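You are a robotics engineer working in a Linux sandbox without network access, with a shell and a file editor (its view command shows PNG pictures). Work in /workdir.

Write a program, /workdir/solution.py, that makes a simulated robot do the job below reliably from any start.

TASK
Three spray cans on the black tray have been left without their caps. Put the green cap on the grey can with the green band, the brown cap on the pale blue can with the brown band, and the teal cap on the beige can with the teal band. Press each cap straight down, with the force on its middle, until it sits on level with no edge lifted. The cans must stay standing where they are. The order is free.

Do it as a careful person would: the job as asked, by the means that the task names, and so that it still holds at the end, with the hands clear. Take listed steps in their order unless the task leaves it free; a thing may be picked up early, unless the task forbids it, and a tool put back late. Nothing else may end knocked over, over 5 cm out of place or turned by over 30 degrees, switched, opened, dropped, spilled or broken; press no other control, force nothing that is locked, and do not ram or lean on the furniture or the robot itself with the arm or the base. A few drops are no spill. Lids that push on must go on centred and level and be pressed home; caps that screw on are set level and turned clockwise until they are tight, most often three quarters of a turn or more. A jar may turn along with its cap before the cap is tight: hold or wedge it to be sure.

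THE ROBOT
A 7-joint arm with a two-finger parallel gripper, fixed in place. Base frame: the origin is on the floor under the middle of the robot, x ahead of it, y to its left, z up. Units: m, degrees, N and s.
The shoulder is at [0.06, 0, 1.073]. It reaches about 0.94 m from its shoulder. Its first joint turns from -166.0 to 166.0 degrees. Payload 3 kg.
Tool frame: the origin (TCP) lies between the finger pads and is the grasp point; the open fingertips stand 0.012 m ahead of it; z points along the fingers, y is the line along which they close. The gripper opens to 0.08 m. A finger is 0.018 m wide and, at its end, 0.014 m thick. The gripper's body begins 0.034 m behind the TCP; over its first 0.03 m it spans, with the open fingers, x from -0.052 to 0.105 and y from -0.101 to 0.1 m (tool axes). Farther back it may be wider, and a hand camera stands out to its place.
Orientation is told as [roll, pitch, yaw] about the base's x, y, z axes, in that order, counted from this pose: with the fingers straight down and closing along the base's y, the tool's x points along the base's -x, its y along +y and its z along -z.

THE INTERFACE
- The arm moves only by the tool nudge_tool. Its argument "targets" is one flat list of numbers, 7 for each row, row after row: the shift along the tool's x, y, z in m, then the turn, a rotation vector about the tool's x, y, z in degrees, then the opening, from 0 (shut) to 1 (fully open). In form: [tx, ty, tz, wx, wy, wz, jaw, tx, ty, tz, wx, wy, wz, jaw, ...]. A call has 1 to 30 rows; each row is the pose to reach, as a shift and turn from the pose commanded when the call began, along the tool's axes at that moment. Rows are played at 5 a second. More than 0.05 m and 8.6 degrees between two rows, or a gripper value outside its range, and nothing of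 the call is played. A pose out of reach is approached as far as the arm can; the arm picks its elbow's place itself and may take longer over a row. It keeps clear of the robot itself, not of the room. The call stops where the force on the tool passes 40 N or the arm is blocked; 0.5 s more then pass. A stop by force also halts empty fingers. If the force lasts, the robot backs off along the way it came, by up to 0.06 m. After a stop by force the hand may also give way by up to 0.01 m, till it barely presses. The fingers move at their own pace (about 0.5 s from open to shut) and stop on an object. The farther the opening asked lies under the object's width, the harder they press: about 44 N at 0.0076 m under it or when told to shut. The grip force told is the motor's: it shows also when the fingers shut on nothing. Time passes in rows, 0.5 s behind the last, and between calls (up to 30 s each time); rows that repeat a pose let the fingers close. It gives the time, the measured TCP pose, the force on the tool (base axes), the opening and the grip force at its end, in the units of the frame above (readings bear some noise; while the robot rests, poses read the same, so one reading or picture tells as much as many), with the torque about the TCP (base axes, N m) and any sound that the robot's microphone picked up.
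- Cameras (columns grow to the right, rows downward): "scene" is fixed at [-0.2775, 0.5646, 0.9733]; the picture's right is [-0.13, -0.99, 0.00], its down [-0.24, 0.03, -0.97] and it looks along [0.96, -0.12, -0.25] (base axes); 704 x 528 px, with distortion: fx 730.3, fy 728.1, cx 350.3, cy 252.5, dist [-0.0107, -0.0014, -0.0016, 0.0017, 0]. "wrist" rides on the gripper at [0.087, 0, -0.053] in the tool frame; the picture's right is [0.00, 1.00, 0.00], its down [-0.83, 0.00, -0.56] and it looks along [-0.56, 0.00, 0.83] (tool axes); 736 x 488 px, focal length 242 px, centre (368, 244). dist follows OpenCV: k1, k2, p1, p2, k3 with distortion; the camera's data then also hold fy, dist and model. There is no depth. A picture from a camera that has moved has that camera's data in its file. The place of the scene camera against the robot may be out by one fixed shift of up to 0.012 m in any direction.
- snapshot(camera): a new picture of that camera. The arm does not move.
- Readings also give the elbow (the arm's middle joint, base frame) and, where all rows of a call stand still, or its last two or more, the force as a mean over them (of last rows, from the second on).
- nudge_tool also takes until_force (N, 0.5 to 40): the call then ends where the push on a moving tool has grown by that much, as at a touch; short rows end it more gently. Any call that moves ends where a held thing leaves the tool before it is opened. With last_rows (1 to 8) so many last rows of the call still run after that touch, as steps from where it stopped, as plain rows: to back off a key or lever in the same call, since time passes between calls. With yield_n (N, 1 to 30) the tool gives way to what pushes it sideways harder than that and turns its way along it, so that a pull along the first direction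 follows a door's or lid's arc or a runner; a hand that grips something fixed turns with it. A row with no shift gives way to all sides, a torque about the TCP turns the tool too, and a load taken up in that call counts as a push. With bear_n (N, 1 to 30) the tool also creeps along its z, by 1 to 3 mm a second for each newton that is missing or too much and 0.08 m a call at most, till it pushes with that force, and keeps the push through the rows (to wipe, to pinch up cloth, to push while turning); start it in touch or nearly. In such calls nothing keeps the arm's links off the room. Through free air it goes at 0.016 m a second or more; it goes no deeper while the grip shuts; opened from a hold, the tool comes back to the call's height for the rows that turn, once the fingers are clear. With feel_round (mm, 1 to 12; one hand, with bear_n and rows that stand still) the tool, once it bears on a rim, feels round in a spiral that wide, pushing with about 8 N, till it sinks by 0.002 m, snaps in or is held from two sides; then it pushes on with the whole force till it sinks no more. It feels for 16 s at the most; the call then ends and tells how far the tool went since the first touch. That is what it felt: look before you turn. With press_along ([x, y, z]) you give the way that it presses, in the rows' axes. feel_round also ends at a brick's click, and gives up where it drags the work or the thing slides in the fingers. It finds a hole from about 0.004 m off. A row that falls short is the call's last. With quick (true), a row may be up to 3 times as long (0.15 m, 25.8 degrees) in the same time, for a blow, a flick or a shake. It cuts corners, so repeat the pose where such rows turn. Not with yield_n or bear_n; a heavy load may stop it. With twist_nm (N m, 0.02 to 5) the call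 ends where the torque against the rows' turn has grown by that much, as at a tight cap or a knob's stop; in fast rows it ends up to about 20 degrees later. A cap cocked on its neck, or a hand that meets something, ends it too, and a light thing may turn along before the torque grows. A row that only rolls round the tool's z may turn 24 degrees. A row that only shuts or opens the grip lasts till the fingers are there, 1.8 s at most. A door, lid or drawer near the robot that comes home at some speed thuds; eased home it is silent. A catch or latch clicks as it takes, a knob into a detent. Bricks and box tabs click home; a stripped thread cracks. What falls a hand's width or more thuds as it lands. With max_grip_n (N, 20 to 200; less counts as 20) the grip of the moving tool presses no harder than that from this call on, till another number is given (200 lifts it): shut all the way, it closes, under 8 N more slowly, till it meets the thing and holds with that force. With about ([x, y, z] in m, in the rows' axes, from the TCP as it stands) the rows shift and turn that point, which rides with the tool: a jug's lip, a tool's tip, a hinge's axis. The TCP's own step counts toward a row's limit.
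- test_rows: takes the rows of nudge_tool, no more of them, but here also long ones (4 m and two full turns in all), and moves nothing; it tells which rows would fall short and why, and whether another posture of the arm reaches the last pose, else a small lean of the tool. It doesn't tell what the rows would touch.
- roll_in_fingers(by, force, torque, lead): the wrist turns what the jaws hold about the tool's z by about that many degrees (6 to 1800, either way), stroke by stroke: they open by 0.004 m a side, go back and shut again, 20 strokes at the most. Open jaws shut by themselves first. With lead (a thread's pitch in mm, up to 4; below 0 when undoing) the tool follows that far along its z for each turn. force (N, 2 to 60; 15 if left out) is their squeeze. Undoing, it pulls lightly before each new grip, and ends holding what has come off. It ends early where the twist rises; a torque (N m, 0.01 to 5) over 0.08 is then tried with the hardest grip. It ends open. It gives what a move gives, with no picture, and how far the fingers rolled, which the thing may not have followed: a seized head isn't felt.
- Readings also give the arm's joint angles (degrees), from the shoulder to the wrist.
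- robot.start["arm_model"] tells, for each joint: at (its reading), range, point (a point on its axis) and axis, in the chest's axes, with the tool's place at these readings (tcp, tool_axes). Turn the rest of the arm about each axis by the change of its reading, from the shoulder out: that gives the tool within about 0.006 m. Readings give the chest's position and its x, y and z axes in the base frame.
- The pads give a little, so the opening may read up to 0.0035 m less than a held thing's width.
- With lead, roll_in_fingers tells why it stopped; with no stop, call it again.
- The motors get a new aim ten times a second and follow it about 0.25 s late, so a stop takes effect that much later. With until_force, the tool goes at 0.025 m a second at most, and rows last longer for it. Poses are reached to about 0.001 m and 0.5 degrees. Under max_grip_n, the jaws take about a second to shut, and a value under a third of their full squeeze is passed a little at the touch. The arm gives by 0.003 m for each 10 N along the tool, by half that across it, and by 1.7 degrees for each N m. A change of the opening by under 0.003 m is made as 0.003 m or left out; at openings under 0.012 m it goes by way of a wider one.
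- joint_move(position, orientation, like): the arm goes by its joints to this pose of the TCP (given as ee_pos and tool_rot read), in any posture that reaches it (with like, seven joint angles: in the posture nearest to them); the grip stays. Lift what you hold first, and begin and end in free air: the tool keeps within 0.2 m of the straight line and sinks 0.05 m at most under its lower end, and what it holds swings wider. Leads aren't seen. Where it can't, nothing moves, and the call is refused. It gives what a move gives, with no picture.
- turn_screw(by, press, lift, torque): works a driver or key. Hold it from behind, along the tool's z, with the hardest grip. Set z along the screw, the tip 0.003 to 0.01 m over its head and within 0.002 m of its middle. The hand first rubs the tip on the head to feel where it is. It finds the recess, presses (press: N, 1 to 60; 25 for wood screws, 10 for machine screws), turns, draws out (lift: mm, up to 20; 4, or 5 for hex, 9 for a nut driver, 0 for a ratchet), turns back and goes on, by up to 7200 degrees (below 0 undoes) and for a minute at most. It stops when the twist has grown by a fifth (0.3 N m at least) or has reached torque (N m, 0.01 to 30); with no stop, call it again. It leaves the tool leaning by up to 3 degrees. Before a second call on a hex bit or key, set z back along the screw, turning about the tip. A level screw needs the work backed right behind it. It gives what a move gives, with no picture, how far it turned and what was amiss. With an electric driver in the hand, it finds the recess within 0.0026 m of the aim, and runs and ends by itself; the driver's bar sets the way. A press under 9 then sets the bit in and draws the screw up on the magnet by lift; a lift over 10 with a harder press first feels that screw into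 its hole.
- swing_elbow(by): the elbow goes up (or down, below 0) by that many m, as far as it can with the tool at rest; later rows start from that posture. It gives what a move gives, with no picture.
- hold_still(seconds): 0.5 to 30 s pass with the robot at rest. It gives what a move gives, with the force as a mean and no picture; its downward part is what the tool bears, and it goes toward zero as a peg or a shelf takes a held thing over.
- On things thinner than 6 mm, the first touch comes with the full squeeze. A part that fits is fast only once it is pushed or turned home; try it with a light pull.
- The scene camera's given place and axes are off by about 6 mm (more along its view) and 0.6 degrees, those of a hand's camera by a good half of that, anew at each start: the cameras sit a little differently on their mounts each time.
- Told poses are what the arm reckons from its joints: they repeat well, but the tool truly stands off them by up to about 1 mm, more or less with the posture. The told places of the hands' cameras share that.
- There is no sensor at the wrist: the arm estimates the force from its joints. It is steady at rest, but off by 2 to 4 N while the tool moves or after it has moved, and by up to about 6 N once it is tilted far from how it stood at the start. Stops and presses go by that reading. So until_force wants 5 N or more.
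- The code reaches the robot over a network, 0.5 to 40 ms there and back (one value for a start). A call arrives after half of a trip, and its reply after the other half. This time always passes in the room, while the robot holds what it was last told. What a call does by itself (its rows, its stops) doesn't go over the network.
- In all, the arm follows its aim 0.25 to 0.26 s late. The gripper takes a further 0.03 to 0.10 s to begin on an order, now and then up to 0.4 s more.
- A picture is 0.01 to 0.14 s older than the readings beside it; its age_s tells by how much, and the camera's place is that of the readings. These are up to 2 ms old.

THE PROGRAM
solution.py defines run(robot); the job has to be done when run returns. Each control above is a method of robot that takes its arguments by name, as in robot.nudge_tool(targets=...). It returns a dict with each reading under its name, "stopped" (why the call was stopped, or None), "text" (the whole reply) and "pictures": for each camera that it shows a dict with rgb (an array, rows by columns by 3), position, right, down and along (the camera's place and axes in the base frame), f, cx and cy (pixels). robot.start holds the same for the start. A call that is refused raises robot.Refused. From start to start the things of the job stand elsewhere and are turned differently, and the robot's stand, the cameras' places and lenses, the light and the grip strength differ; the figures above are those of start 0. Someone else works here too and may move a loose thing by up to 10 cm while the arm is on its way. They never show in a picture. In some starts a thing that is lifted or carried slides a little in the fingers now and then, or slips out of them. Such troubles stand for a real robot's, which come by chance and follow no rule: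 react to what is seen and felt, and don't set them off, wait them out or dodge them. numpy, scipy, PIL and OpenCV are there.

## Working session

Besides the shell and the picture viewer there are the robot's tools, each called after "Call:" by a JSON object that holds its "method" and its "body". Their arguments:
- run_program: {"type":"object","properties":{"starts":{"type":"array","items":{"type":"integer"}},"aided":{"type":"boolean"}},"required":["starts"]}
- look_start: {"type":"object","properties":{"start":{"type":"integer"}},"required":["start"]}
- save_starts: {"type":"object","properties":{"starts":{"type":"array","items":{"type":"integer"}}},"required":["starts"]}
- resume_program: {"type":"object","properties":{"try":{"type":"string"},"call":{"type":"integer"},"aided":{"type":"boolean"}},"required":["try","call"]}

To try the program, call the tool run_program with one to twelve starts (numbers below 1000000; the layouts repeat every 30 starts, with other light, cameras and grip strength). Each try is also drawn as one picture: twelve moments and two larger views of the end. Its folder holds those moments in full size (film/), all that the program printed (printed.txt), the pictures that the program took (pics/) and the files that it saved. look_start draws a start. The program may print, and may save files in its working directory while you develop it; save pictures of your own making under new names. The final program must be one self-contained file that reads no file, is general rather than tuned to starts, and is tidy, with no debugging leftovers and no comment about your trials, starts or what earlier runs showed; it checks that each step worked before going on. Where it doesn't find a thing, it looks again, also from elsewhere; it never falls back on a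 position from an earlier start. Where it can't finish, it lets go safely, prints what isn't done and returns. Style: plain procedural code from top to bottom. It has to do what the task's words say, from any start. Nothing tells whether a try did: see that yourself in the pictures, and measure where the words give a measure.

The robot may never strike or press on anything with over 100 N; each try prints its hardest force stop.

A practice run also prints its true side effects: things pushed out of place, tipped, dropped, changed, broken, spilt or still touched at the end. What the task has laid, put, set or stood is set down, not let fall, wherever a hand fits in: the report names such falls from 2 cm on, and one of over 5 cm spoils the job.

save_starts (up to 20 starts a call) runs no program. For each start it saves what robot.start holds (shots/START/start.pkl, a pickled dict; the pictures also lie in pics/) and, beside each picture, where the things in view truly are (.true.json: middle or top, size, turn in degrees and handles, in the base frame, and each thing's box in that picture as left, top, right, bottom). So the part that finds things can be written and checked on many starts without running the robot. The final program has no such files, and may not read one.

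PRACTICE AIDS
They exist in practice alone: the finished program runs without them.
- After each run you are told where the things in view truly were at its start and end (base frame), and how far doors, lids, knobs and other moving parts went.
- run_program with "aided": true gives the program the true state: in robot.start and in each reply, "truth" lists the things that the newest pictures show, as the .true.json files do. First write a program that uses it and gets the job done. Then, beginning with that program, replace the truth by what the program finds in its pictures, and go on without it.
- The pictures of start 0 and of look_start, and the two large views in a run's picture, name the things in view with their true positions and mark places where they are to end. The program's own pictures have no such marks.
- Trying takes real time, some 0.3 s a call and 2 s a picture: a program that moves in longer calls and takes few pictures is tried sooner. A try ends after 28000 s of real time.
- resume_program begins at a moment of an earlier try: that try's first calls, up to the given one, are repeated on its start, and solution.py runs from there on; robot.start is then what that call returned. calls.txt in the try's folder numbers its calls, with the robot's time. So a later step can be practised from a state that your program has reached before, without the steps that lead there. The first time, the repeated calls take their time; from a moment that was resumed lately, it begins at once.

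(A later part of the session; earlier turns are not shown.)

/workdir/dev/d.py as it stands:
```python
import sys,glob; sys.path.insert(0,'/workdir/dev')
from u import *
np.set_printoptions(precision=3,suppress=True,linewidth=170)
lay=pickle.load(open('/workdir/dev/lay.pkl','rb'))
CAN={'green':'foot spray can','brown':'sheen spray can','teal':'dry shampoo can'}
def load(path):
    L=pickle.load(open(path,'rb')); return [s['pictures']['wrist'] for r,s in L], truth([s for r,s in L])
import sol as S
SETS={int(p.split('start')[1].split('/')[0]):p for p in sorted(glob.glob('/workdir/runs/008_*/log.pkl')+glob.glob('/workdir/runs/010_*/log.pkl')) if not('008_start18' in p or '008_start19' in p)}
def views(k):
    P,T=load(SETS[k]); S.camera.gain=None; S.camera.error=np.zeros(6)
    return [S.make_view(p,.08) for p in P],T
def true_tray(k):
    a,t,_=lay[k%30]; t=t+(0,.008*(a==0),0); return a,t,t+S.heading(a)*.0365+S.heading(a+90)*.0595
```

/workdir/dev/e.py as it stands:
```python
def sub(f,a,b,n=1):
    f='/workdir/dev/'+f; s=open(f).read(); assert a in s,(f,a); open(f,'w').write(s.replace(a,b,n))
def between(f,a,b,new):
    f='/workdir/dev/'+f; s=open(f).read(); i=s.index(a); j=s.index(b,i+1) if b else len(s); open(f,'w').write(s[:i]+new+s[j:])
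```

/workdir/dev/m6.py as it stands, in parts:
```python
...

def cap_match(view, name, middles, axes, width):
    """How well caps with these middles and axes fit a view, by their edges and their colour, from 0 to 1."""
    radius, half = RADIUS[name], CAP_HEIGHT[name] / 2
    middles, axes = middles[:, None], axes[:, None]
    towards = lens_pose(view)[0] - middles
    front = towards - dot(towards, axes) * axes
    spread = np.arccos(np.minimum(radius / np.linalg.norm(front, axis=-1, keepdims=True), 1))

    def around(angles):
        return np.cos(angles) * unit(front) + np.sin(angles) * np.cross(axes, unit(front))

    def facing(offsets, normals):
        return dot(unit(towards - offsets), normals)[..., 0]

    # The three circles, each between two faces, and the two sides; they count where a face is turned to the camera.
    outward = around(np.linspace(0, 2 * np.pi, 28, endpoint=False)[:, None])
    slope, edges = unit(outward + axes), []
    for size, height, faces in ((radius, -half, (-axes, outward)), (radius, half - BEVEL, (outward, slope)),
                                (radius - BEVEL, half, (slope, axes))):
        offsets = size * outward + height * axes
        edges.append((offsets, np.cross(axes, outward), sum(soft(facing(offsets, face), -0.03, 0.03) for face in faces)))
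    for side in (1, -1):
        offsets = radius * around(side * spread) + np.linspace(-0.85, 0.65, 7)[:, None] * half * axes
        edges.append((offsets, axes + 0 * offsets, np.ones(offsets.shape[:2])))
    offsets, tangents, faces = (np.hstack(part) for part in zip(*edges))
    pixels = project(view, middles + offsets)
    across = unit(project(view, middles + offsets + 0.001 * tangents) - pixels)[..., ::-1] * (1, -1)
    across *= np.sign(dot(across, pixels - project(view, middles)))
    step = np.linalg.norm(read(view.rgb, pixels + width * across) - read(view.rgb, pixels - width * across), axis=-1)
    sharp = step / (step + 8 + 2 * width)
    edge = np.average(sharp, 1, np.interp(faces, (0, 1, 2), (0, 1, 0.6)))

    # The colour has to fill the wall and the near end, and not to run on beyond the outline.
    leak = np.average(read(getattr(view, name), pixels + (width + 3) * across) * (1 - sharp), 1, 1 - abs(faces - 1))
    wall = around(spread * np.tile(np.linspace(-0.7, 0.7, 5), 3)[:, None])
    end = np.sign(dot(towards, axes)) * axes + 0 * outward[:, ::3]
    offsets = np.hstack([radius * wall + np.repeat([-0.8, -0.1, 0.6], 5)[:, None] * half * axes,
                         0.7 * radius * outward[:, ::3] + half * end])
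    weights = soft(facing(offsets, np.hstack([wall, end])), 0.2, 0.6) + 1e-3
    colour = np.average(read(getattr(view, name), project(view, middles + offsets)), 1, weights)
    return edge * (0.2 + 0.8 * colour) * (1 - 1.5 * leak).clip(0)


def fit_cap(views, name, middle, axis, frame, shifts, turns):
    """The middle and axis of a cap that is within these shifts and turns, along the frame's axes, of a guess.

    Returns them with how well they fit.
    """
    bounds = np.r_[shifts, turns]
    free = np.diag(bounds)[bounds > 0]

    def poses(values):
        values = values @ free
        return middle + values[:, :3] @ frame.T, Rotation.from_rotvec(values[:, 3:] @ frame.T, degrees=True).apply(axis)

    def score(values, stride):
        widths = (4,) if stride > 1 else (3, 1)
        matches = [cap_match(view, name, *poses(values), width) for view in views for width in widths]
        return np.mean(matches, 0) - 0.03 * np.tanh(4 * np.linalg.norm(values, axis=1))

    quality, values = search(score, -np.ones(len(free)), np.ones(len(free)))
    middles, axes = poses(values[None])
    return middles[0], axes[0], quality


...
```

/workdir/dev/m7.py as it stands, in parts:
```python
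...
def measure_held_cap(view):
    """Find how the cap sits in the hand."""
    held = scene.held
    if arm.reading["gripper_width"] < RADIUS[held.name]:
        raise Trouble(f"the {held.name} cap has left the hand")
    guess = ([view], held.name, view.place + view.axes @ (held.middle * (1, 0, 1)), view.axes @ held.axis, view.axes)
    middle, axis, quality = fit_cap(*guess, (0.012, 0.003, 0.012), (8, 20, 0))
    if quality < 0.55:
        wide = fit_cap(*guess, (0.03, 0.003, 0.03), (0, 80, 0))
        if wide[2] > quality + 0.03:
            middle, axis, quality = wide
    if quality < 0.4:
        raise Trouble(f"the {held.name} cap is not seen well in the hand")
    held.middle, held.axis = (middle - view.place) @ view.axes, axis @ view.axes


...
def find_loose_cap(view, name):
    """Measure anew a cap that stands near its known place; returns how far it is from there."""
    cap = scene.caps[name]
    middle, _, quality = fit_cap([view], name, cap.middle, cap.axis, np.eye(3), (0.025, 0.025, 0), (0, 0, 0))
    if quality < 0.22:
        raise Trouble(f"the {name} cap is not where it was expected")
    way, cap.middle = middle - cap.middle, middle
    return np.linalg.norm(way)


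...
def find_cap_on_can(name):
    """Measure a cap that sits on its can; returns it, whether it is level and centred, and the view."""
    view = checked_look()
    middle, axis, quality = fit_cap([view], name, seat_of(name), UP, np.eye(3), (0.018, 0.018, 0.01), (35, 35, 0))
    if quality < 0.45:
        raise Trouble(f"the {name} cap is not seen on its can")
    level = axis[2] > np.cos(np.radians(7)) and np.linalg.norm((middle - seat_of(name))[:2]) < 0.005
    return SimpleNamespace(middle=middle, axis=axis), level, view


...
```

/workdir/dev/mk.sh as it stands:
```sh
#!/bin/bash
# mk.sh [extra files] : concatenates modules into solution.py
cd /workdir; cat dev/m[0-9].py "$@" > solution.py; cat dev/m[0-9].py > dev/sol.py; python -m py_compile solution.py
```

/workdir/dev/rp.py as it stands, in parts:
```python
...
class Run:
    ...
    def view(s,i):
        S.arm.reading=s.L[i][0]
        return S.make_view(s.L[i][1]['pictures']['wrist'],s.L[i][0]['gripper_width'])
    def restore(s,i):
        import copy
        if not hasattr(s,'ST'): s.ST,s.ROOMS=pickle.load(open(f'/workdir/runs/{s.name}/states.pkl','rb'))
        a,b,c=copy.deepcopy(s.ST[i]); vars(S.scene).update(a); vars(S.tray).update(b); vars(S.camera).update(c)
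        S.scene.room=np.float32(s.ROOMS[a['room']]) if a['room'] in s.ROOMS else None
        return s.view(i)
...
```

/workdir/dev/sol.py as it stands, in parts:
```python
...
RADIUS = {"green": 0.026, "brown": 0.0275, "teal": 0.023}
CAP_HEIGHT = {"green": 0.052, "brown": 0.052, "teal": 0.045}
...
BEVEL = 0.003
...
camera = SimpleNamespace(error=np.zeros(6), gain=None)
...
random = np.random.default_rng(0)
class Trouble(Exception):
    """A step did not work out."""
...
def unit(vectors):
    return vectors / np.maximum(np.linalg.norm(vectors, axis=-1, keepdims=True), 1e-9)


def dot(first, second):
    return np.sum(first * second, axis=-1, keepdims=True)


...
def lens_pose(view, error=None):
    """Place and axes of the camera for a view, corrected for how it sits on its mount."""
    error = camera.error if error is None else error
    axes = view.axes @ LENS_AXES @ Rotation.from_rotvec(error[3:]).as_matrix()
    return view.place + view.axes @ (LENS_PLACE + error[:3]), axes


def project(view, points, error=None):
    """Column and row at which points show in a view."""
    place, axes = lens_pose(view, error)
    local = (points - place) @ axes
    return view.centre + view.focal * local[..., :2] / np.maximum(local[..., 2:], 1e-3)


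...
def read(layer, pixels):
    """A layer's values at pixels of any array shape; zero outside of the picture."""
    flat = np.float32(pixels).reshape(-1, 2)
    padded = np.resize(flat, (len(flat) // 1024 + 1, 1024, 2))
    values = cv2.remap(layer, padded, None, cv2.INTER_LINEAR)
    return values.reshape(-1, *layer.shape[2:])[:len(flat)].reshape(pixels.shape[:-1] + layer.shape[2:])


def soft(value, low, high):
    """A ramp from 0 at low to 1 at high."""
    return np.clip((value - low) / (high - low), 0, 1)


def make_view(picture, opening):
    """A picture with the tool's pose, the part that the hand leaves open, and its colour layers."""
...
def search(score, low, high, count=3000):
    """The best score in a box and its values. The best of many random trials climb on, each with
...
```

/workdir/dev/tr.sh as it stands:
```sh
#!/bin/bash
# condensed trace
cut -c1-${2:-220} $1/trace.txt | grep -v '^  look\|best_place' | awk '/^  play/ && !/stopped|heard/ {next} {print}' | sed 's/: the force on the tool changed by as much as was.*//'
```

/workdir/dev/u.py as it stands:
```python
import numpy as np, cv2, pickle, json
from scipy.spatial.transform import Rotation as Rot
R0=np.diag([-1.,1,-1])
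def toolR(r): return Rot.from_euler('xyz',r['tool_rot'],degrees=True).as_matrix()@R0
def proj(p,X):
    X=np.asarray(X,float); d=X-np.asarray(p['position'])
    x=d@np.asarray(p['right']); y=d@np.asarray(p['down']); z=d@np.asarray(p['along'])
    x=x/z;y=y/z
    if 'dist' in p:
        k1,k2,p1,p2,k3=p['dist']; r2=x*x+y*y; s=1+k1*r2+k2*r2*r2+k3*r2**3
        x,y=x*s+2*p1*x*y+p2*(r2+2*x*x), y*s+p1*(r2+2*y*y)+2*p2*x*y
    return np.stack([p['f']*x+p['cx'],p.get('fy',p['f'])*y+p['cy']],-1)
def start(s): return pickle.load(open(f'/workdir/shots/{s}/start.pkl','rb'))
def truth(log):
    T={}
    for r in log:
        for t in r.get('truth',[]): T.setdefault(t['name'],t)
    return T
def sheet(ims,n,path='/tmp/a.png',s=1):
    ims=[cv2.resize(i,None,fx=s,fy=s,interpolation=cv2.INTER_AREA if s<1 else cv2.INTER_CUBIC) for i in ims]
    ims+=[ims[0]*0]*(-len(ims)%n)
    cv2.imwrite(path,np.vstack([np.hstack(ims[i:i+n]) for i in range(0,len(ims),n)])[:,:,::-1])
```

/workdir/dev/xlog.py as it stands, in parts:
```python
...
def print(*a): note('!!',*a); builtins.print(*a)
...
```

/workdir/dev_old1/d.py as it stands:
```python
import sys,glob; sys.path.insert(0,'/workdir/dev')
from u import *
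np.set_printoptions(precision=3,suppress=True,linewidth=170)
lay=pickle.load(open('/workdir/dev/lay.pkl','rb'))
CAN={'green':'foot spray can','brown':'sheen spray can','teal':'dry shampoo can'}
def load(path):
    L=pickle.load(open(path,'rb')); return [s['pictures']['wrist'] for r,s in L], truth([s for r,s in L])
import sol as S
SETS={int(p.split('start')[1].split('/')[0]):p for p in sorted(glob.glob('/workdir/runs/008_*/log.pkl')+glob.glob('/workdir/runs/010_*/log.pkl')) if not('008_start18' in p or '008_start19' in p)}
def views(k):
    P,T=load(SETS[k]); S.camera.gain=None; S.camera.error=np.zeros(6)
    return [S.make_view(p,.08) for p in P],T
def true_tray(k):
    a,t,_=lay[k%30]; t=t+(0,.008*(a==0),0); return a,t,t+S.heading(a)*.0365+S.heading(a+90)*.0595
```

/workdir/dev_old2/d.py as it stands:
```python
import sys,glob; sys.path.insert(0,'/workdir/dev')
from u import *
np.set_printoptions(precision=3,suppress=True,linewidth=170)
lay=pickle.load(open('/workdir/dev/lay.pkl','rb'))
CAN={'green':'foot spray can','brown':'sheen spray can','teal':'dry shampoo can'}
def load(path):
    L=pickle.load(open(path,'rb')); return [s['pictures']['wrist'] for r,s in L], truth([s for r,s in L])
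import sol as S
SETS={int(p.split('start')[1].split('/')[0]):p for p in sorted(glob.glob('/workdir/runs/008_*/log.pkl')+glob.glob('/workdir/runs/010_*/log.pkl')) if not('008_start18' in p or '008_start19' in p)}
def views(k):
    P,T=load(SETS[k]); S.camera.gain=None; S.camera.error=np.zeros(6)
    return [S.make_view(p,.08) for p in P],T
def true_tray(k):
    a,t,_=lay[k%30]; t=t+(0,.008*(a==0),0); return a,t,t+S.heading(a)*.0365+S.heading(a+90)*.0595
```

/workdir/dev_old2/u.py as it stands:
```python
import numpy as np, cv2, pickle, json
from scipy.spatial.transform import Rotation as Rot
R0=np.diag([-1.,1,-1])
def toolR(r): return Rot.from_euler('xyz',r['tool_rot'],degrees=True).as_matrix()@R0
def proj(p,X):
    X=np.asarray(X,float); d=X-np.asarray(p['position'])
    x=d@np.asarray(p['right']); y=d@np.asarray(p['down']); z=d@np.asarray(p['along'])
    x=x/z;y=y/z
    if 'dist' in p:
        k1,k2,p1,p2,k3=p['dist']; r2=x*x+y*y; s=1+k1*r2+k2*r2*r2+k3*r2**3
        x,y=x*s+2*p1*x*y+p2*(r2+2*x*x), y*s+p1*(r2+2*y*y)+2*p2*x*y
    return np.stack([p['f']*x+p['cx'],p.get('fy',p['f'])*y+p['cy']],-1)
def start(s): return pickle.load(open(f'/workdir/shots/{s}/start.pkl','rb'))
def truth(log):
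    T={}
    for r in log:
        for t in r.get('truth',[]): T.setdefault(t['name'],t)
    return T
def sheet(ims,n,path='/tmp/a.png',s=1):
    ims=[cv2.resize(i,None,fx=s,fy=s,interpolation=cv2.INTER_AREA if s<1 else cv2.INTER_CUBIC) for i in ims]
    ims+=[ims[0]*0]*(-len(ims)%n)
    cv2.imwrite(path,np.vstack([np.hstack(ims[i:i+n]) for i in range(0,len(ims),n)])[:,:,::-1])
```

View /tmp/a.png

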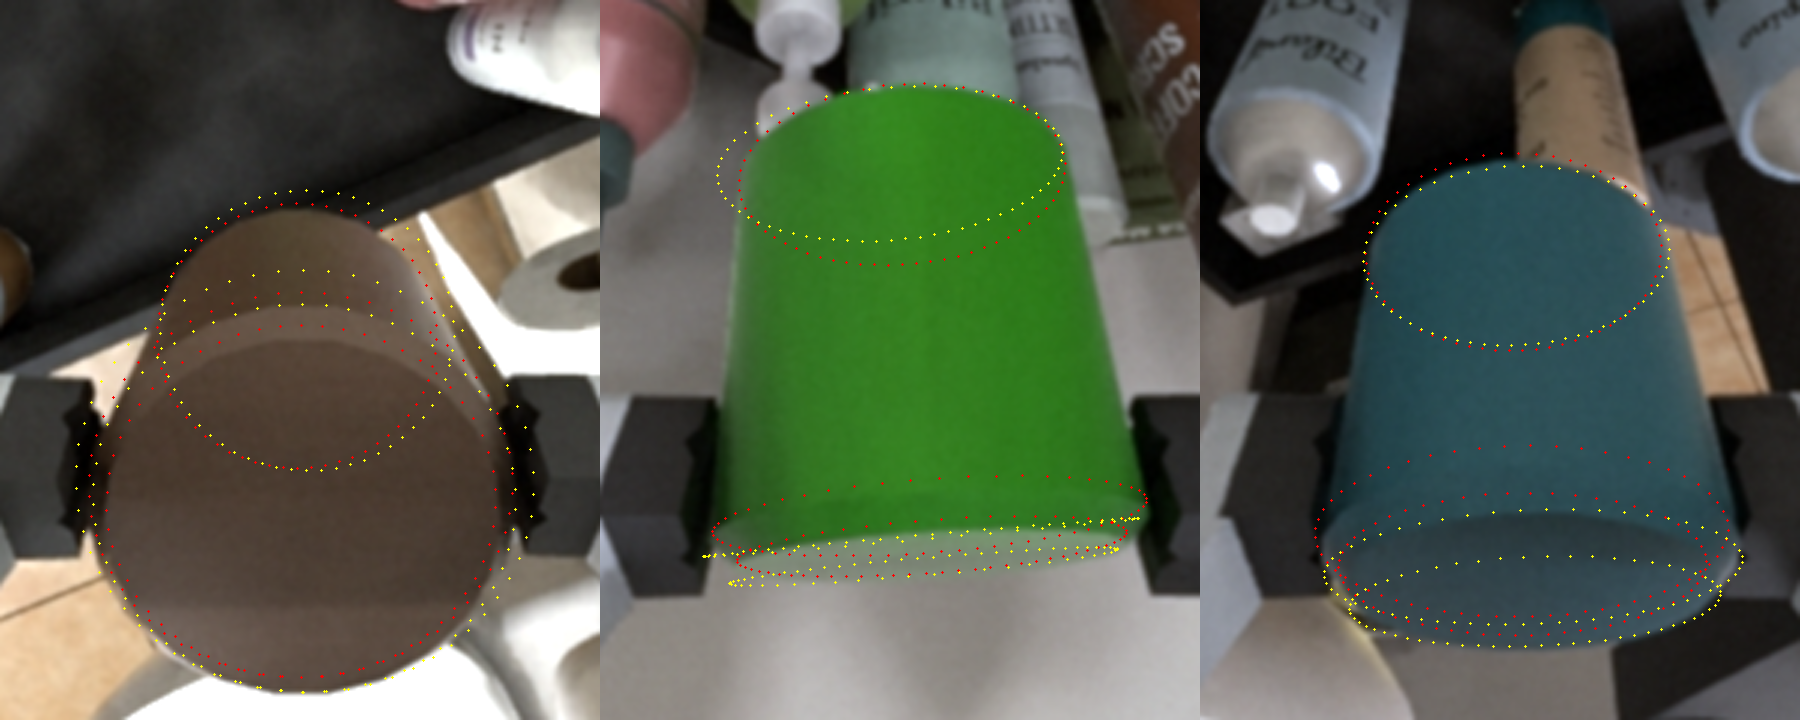

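```bash
cd /workdir/dev; cat > mkds.py <<'E'
# dataset of close views with truth -> /tmp/ds.pkl
from d import *
import re
D=[]
for p in sys.argv[1:]:
    L=pickle.load(open(f'/workdir/runs/{p}/log.pkl','rb')); S.camera.gain=None
    err=np.array(eval(re.search(r'cam (\[.*?\])',open(f'/workdir/runs/{p}/trace.txt').read()).group(1)))/1000
    for i,(r,s) in enumerate(L):
        v=S.make_view(s['pictures']['wrist'],r['gripper_width']); T={t['name']:t for t in s['truth']}
        for n in S.NAMES:
            t=T.get(CAN[n]+' cap')
            if t and np.linalg.norm(t['centre']-v.place)<.095:
                c=np.array(t['centre']); kind='held' if np.linalg.norm(c-v.place)<.03 and abs(r['gripper_width']-2*S.RADIUS[n])<.004 else 'stand' if c[2]<.62 else 'oncan'
                if kind=='stand' and np.linalg.norm((c-v.place)[:2])>.03: continue
                D.append(dict(run=p,i=i,n=n,kind=kind,c=c,tilt=t['tilt'],pic=s['pictures']['wrist'],w=r['gripper_width'],err=err,gain=S.camera.gain))
pickle.dump(D,open('/tmp/ds.pkl','wb')); print(len(D))
E
python mkds.py 014_start32 014_start38 015_start6{0,1,3,4,5,6}
cat > t25.py <<'E'
from rp import *
D=pickle.load(open('/tmp/ds.pkl','rb')); ims=[]
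for n in ('teal','brown','green'):
  for d in [d for d in D if d['kind']=='held' and d['n']==n and d['tilt']<3][::4][:5]:
    S.camera.gain=d['gain']; v=S.make_view(d['pic'],d['w']); g=cv2.GaussianBlur(v.rgb,(0,0),1.2)
    m=np.sqrt((cv2.Sobel(g,-1,1,0)**2+cv2.Sobel(g,-1,0,1)**2).sum(2))/8
    ims.append(np.uint8(np.repeat((255*m/(m+2))[200:430,280:460,None],3,2)))
sheet(ims,5,s=1.8)
E
python t25.py
```

```text
167
```

View /tmp/a.png

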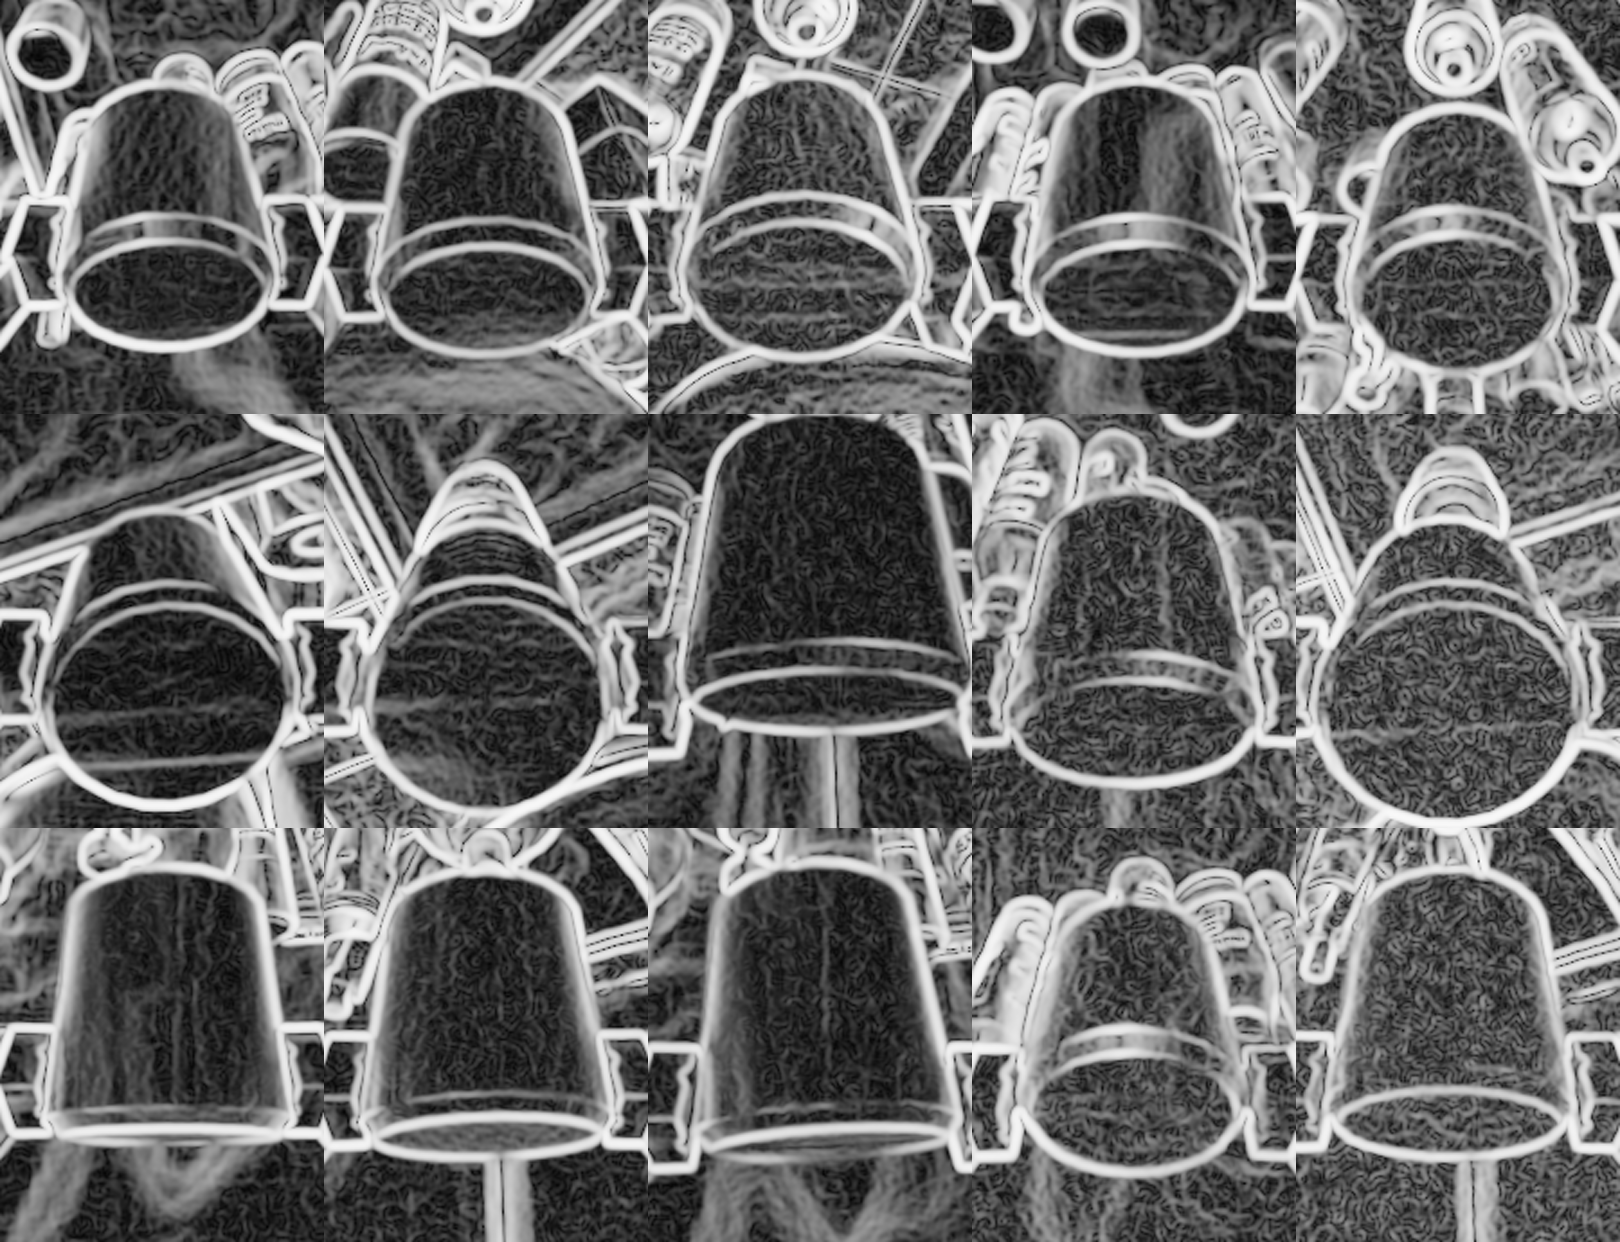

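```bash
cd /workdir/dev; python - <<'E'
from e import *
between('m6.py','def cap_match','def fit_cap','''def cap_match(view, name, middles, axes, width):
    """How well caps with these middles and axes fit a view, from 0 to 1; width is that of an edge in pixels."""
    radius, half, colour = RADIUS[name], CAP_HEIGHT[name] / 2, getattr(view, name)
    middles, axes = middles[:, None], axes[:, None]
    towards = lens_pose(view)[0] - middles
    front = towards - dot(towards, axes) * axes
    spread = np.arccos(np.minimum(radius / np.linalg.norm(front, axis=-1, keepdims=True), 1))

    def around(angles):
        return np.cos(angles) * unit(front) + np.sin(angles) * np.cross(axes, unit(front))

    def facing(offsets, normals):
        return dot(unit(towards - offsets), normals)[..., 0]

    def step(first, second):
        return np.linalg.norm(read(view.rgb, first) - read(view.rgb, second), axis=-1)

    # There have to be edges at the two sides, and at the three circles where a face of theirs is seen.
    outward = around(np.linspace(0, 2 * np.pi, 28, endpoint=False)[:, None])
    slope, edges = unit(outward + axes), []
    for size, height, faces, inner in ((radius, -half, (-axes, outward), 0.6), (radius, half - BEVEL, (outward, slope), 0.3),
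                                       (radius - BEVEL, half, (slope, axes), 1.0)):
        offsets = size * outward + height * axes
        seen = sum(soft(facing(offsets, face), -0.03, 0.03) for face in faces)
        edges.append((offsets, np.cross(axes, outward), 1 - abs(seen - 1), inner * soft(seen, 1, 2)))
    for side in (1, -1):
        offsets = radius * around(side * spread) + np.linspace(-0.85, 0.65, 7)[:, None] * half * axes
        edges.append((offsets, axes + 0 * offsets, np.ones(offsets.shape[:2]), np.zeros(offsets.shape[:2])))
    offsets, tangents, outline, inner = (np.hstack(part) for part in zip(*edges))
    pixels = project(view, middles + offsets)
    across = unit(project(view, middles + offsets + 0.001 * tangents) - pixels)[..., ::-1] * (1, -1)
    across *= np.sign(dot(across, pixels - project(view, middles)))
    inside, outside = pixels - width * across, pixels + width * across
    sharp = step(inside, outside)
    sharp /= sharp + PAR[0] + 2 * width + PAR[1] * outline * step(inside - across, inside - 4 * across)
    leak = np.average(read(colour, outside + 3 * across) * (1 - sharp), 1, outline)

    # The wall and the near end have to be plain and of the cap's colour.
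    wall = around(spread * np.tile(np.linspace(-0.8, 0.8, 6), 2)[:, None])
    end = np.sign(dot(towards, axes)) * axes + 0 * outward[:, ::2]
    margin = 0.0008 + 0.0005 * width
    offsets = np.hstack([radius * wall + np.repeat([margin - half, half - BEVEL - margin], 6)[:, None] * axes,
                         (radius - BEVEL - margin) * outward[:, ::2] + half * end])
    cores = np.hstack([radius * wall, 0.4 * radius * outward[:, ::2] + half * end])
    pixels, weights = project(view, middles + offsets), soft(facing(offsets, np.hstack([wall, end])), 0.2, 0.6) + 1e-3
    rough = step(pixels, project(view, middles + cores))
    plain = np.average((0.2 + 0.8 * read(colour, pixels)) * (1 - PAR[2] * rough / (rough + PAR[3])), 1, weights)
    return np.average(sharp, 1, outline + inner) * plain * (1 - PAR[4] * leak).clip(0)


PAR = [8, 1, 0.7, 30, 1.0]
''')
E
./mk.sh dev/xlog.py
cat > t26.py <<'E'
from rp import *
from multiprocessing import Pool
D=[d for d in pickle.load(open('/tmp/ds.pkl','rb')) if d['tilt']<=3]
def one(a):
    k,par=a; d=D[k]; S.PAR[:]=par; rng=np.random.default_rng(k); S.random=rng
    S.camera.gain=d['gain']; S.camera.error=d['err']; v=S.make_view(d['pic'],d['w']); c,n=d['c'],d['n']; o=[]
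    if d['kind']=='held':
        fits=[('held',(c+rng.uniform(-.005,.005,3)*(1,.3,1)@v.axes.T,S.unit(S.UP+v.axes@(rng.uniform(-.15,.15,3)*(1,.4,1))),v.axes,(.012,.003,.012),(8,20,0))),
              ('wide',(c+v.axes@(rng.uniform(-.015,.015,3)*(1,0,1)),-v.axes[:,2],v.axes,(.03,.003,.03),(0,80,0)))]
    elif d['kind']=='stand': fits=[('stand',(c+[.005,-.004,0],S.UP,np.eye(3),(.025,.025,0),(0,0,0)))]
    else: fits=[('oncan',(c+rng.uniform(-.005,.005,3),S.unit(S.UP+rng.uniform(-.1,.1,3)),np.eye(3),(.018,.018,.01),(35,35,0)))]
    for kind,a in fits:
        m,ax,q=S.fit_cap([v],n,*a); o.append((kind,n,q,np.linalg.norm(m-c)*1000,abs(np.degrees(np.arccos(min(ax[2],1)))-d['tilt']),k))
    return o
if __name__=='__main__':
  with Pool(2) as P:
    for par in map(eval,sys.argv[1:]):
        R=sum(P.map(one,[(k,par) for k in range(len(D))]),[]); print(par)
        for kind in ('held','wide','stand','oncan'):
            o=[x for x in R if x[0]==kind]; q,e,t=np.array([x[2:5] for x in o]).T
            print(' ',kind,len(o),'q min %.2f med %.2f err med %.1f tilt mean %.1f'%(q.min(),np.median(q),np.median(e),t.mean()),[(x[1][0],x[5],float(round(x[2],2)),round(x[3]),round(x[4])) for x in o if x[3]>4 or x[4]>4])
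E
export OMP_NUM_THREADS=1; time python t26.py '[8,1,.7,30,1]' '[8,0,0,30,1]'
```

```text
[8, 1, 0.7, 30, 1]
  held 59 q min 0.40 med 0.50 err med 1.8 tilt mean 0.7 [('t', 74, 0.42, 3, 6)]
  wide 59 q min 0.39 med 0.50 err med 1.8 tilt mean 1.2 [('t', 50, 0.5, 9, 9), ('b', 54, 0.39, 8, 9), ('t', 74, 0.41, 3, 6)]
  stand 38 q min 0.35 med 0.49 err med 1.2 tilt mean 0.0 []
  oncan 45 q min 0.16 med 0.61 err med 2.0 tilt mean 1.2 [('t', 62, 0.6, 4, 1)]
[8, 0, 0, 30, 1]
  held 59 q min 0.48 med 0.62 err med 1.8 tilt mean 0.9 [('b', 34, 0.59, 7, 7), ('t', 74, 0.51, 3, 6), ('t', 75, 0.54, 3, 7)]
  wide 59 q min 0.48 med 0.60 err med 1.8 tilt mean 1.4 [('t', 50, 0.64, 8, 10), ('b', 54, 0.61, 8, 9), ('t', 74, 0.5, 3, 6), ('t', 75, 0.53, 2, 6)]
  stand 38 q min 0.39 med 0.68 err med 1.2 tilt mean 0.0 []
  oncan 45 q min 0.32 med 0.70 err med 2.3 tilt mean 3.0 [('g', 3, 0.71, 4, 6), ('g', 23, 0.75, 7, 6), ('g', 24, 0.74, 7, 6), ('g', 29, 0.32, 16, 20), ('t', 51, 0.77, 4, 8), ('t', 52, 0.77, 4, 8), ('t', 61, 0.7, 2, 7), ('t', 62, 0.71, 4, 1), ('t', 76, 0.67, 5, 8), ('g', 80, 0.68, 6, 6), ('g', 98, 0.73, 6, 6), ('b', 116, 0.69, 4, 2), ('b', 117, 0.69, 6, 7), ('g', 134, 0.73, 3, 6), ('g', 135, 0.74, 4, 6)]
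real	2m39.270s
user	5m2.024s
sys	0m11.603s
```

```bash
cd /workdir/dev; export OMP_NUM_THREADS=1; time python t26.py '[5,1,.7,30,1]' '[8,1,1,25,1]' '[5,1,1,25,1.5]'; python - <<'E'
import pickle
D=[d for d in pickle.load(open('/tmp/ds.pkl','rb')) if d['tilt']<=3]
for k in (29,74,50,54,62): print(k,D[k]['run'],D[k]['i'])
E
```

```text
[5, 1, 0.7, 30, 1]
  held 59 q min 0.42 med 0.55 err med 1.8 tilt mean 0.8 [('t', 74, 0.46, 3, 6), ('t', 75, 0.47, 2, 7)]
  wide 59 q min 0.41 med 0.53 err med 1.8 tilt mean 1.2 [('t', 50, 0.53, 9, 9), ('b', 54, 0.41, 8, 9), ('t', 74, 0.45, 3, 6)]
  stand 38 q min 0.38 med 0.52 err med 1.2 tilt mean 0.0 []
  oncan 45 q min 0.18 med 0.64 err med 2.2 tilt mean 1.2 [('t', 62, 0.64, 4, 1)]
[8, 1, 1, 25, 1]
  held 59 q min 0.37 med 0.47 err med 1.7 tilt mean 0.7 [('t', 74, 0.4, 3, 6)]
  wide 59 q min 0.33 med 0.46 err med 1.8 tilt mean 1.1 [('t', 50, 0.45, 8, 9), ('b', 54, 0.33, 7, 8), ('t', 74, 0.39, 3, 5)]
  stand 38 q min 0.29 med 0.42 err med 1.2 tilt mean 0.0 []
  oncan 45 q min 0.13 med 0.57 err med 2.2 tilt mean 1.3 [('t', 62, 0.57, 4, 1)]
[5, 1, 1, 25, 1.5]
  held 59 q min 0.39 med 0.49 err med 1.7 tilt mean 0.7 [('t', 74, 0.44, 3, 6)]
  wide 59 q min 0.32 med 0.48 err med 1.8 tilt mean 1.2 [('b', 54, 0.32, 7, 8), ('t', 74, 0.43, 3, 6), ('b', 139, 0.39, 7, 10)]
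  stand 38 q min 0.30 med 0.44 err med 1.2 tilt mean 0.0 []
  oncan 45 q min 0.15 med 0.61 err med 2.2 tilt mean 1.3 [('t', 62, 0.6, 4, 1)]
29 014_start38 51
74 015_start63 39
50 015_start60 77
54 015_start60 83
62 015_start61 19
real	3m41.800s
user	6m59.546s
sys	0m16.307s
```

```bash
cd /workdir/dev; python - <<'E'
from e import *
sub('m6.py','sharp + PAR[0] + 2 * width + PAR[1] * outline','sharp + 8 + 2 * width + outline')
sub('m6.py','(1 - PAR[2] * rough / (rough + PAR[3]))','/ (1 + rough / 25)')
sub('m6.py','read(colour, pixels)) * / (1','read(colour, pixels)) / (1')
sub('m6.py','(1 - PAR[4] * leak).clip(0)','(1 - leak)')
sub('m6.py','PAR = [8, 1, 0.7, 30, 1.0]\n','')
sub('m6.py','0.03 * np.tanh','0.02 * np.tanh')
sub('m7.py','quality < 0.55','quality < 0.38')
sub('m7.py','''    if quality < 0.4:
        raise Trouble(f"the {held''','''    if quality < 0.25:
        raise Trouble(f"the {held''')
sub('m7.py','quality < 0.22','quality < 0.15')
sub('m7.py','quality < 0.45','quality < 0.28')
sub('t26.py','S.PAR[:]=par; ','')
E
./mk.sh dev/xlog.py
```

```text
(no output)
```

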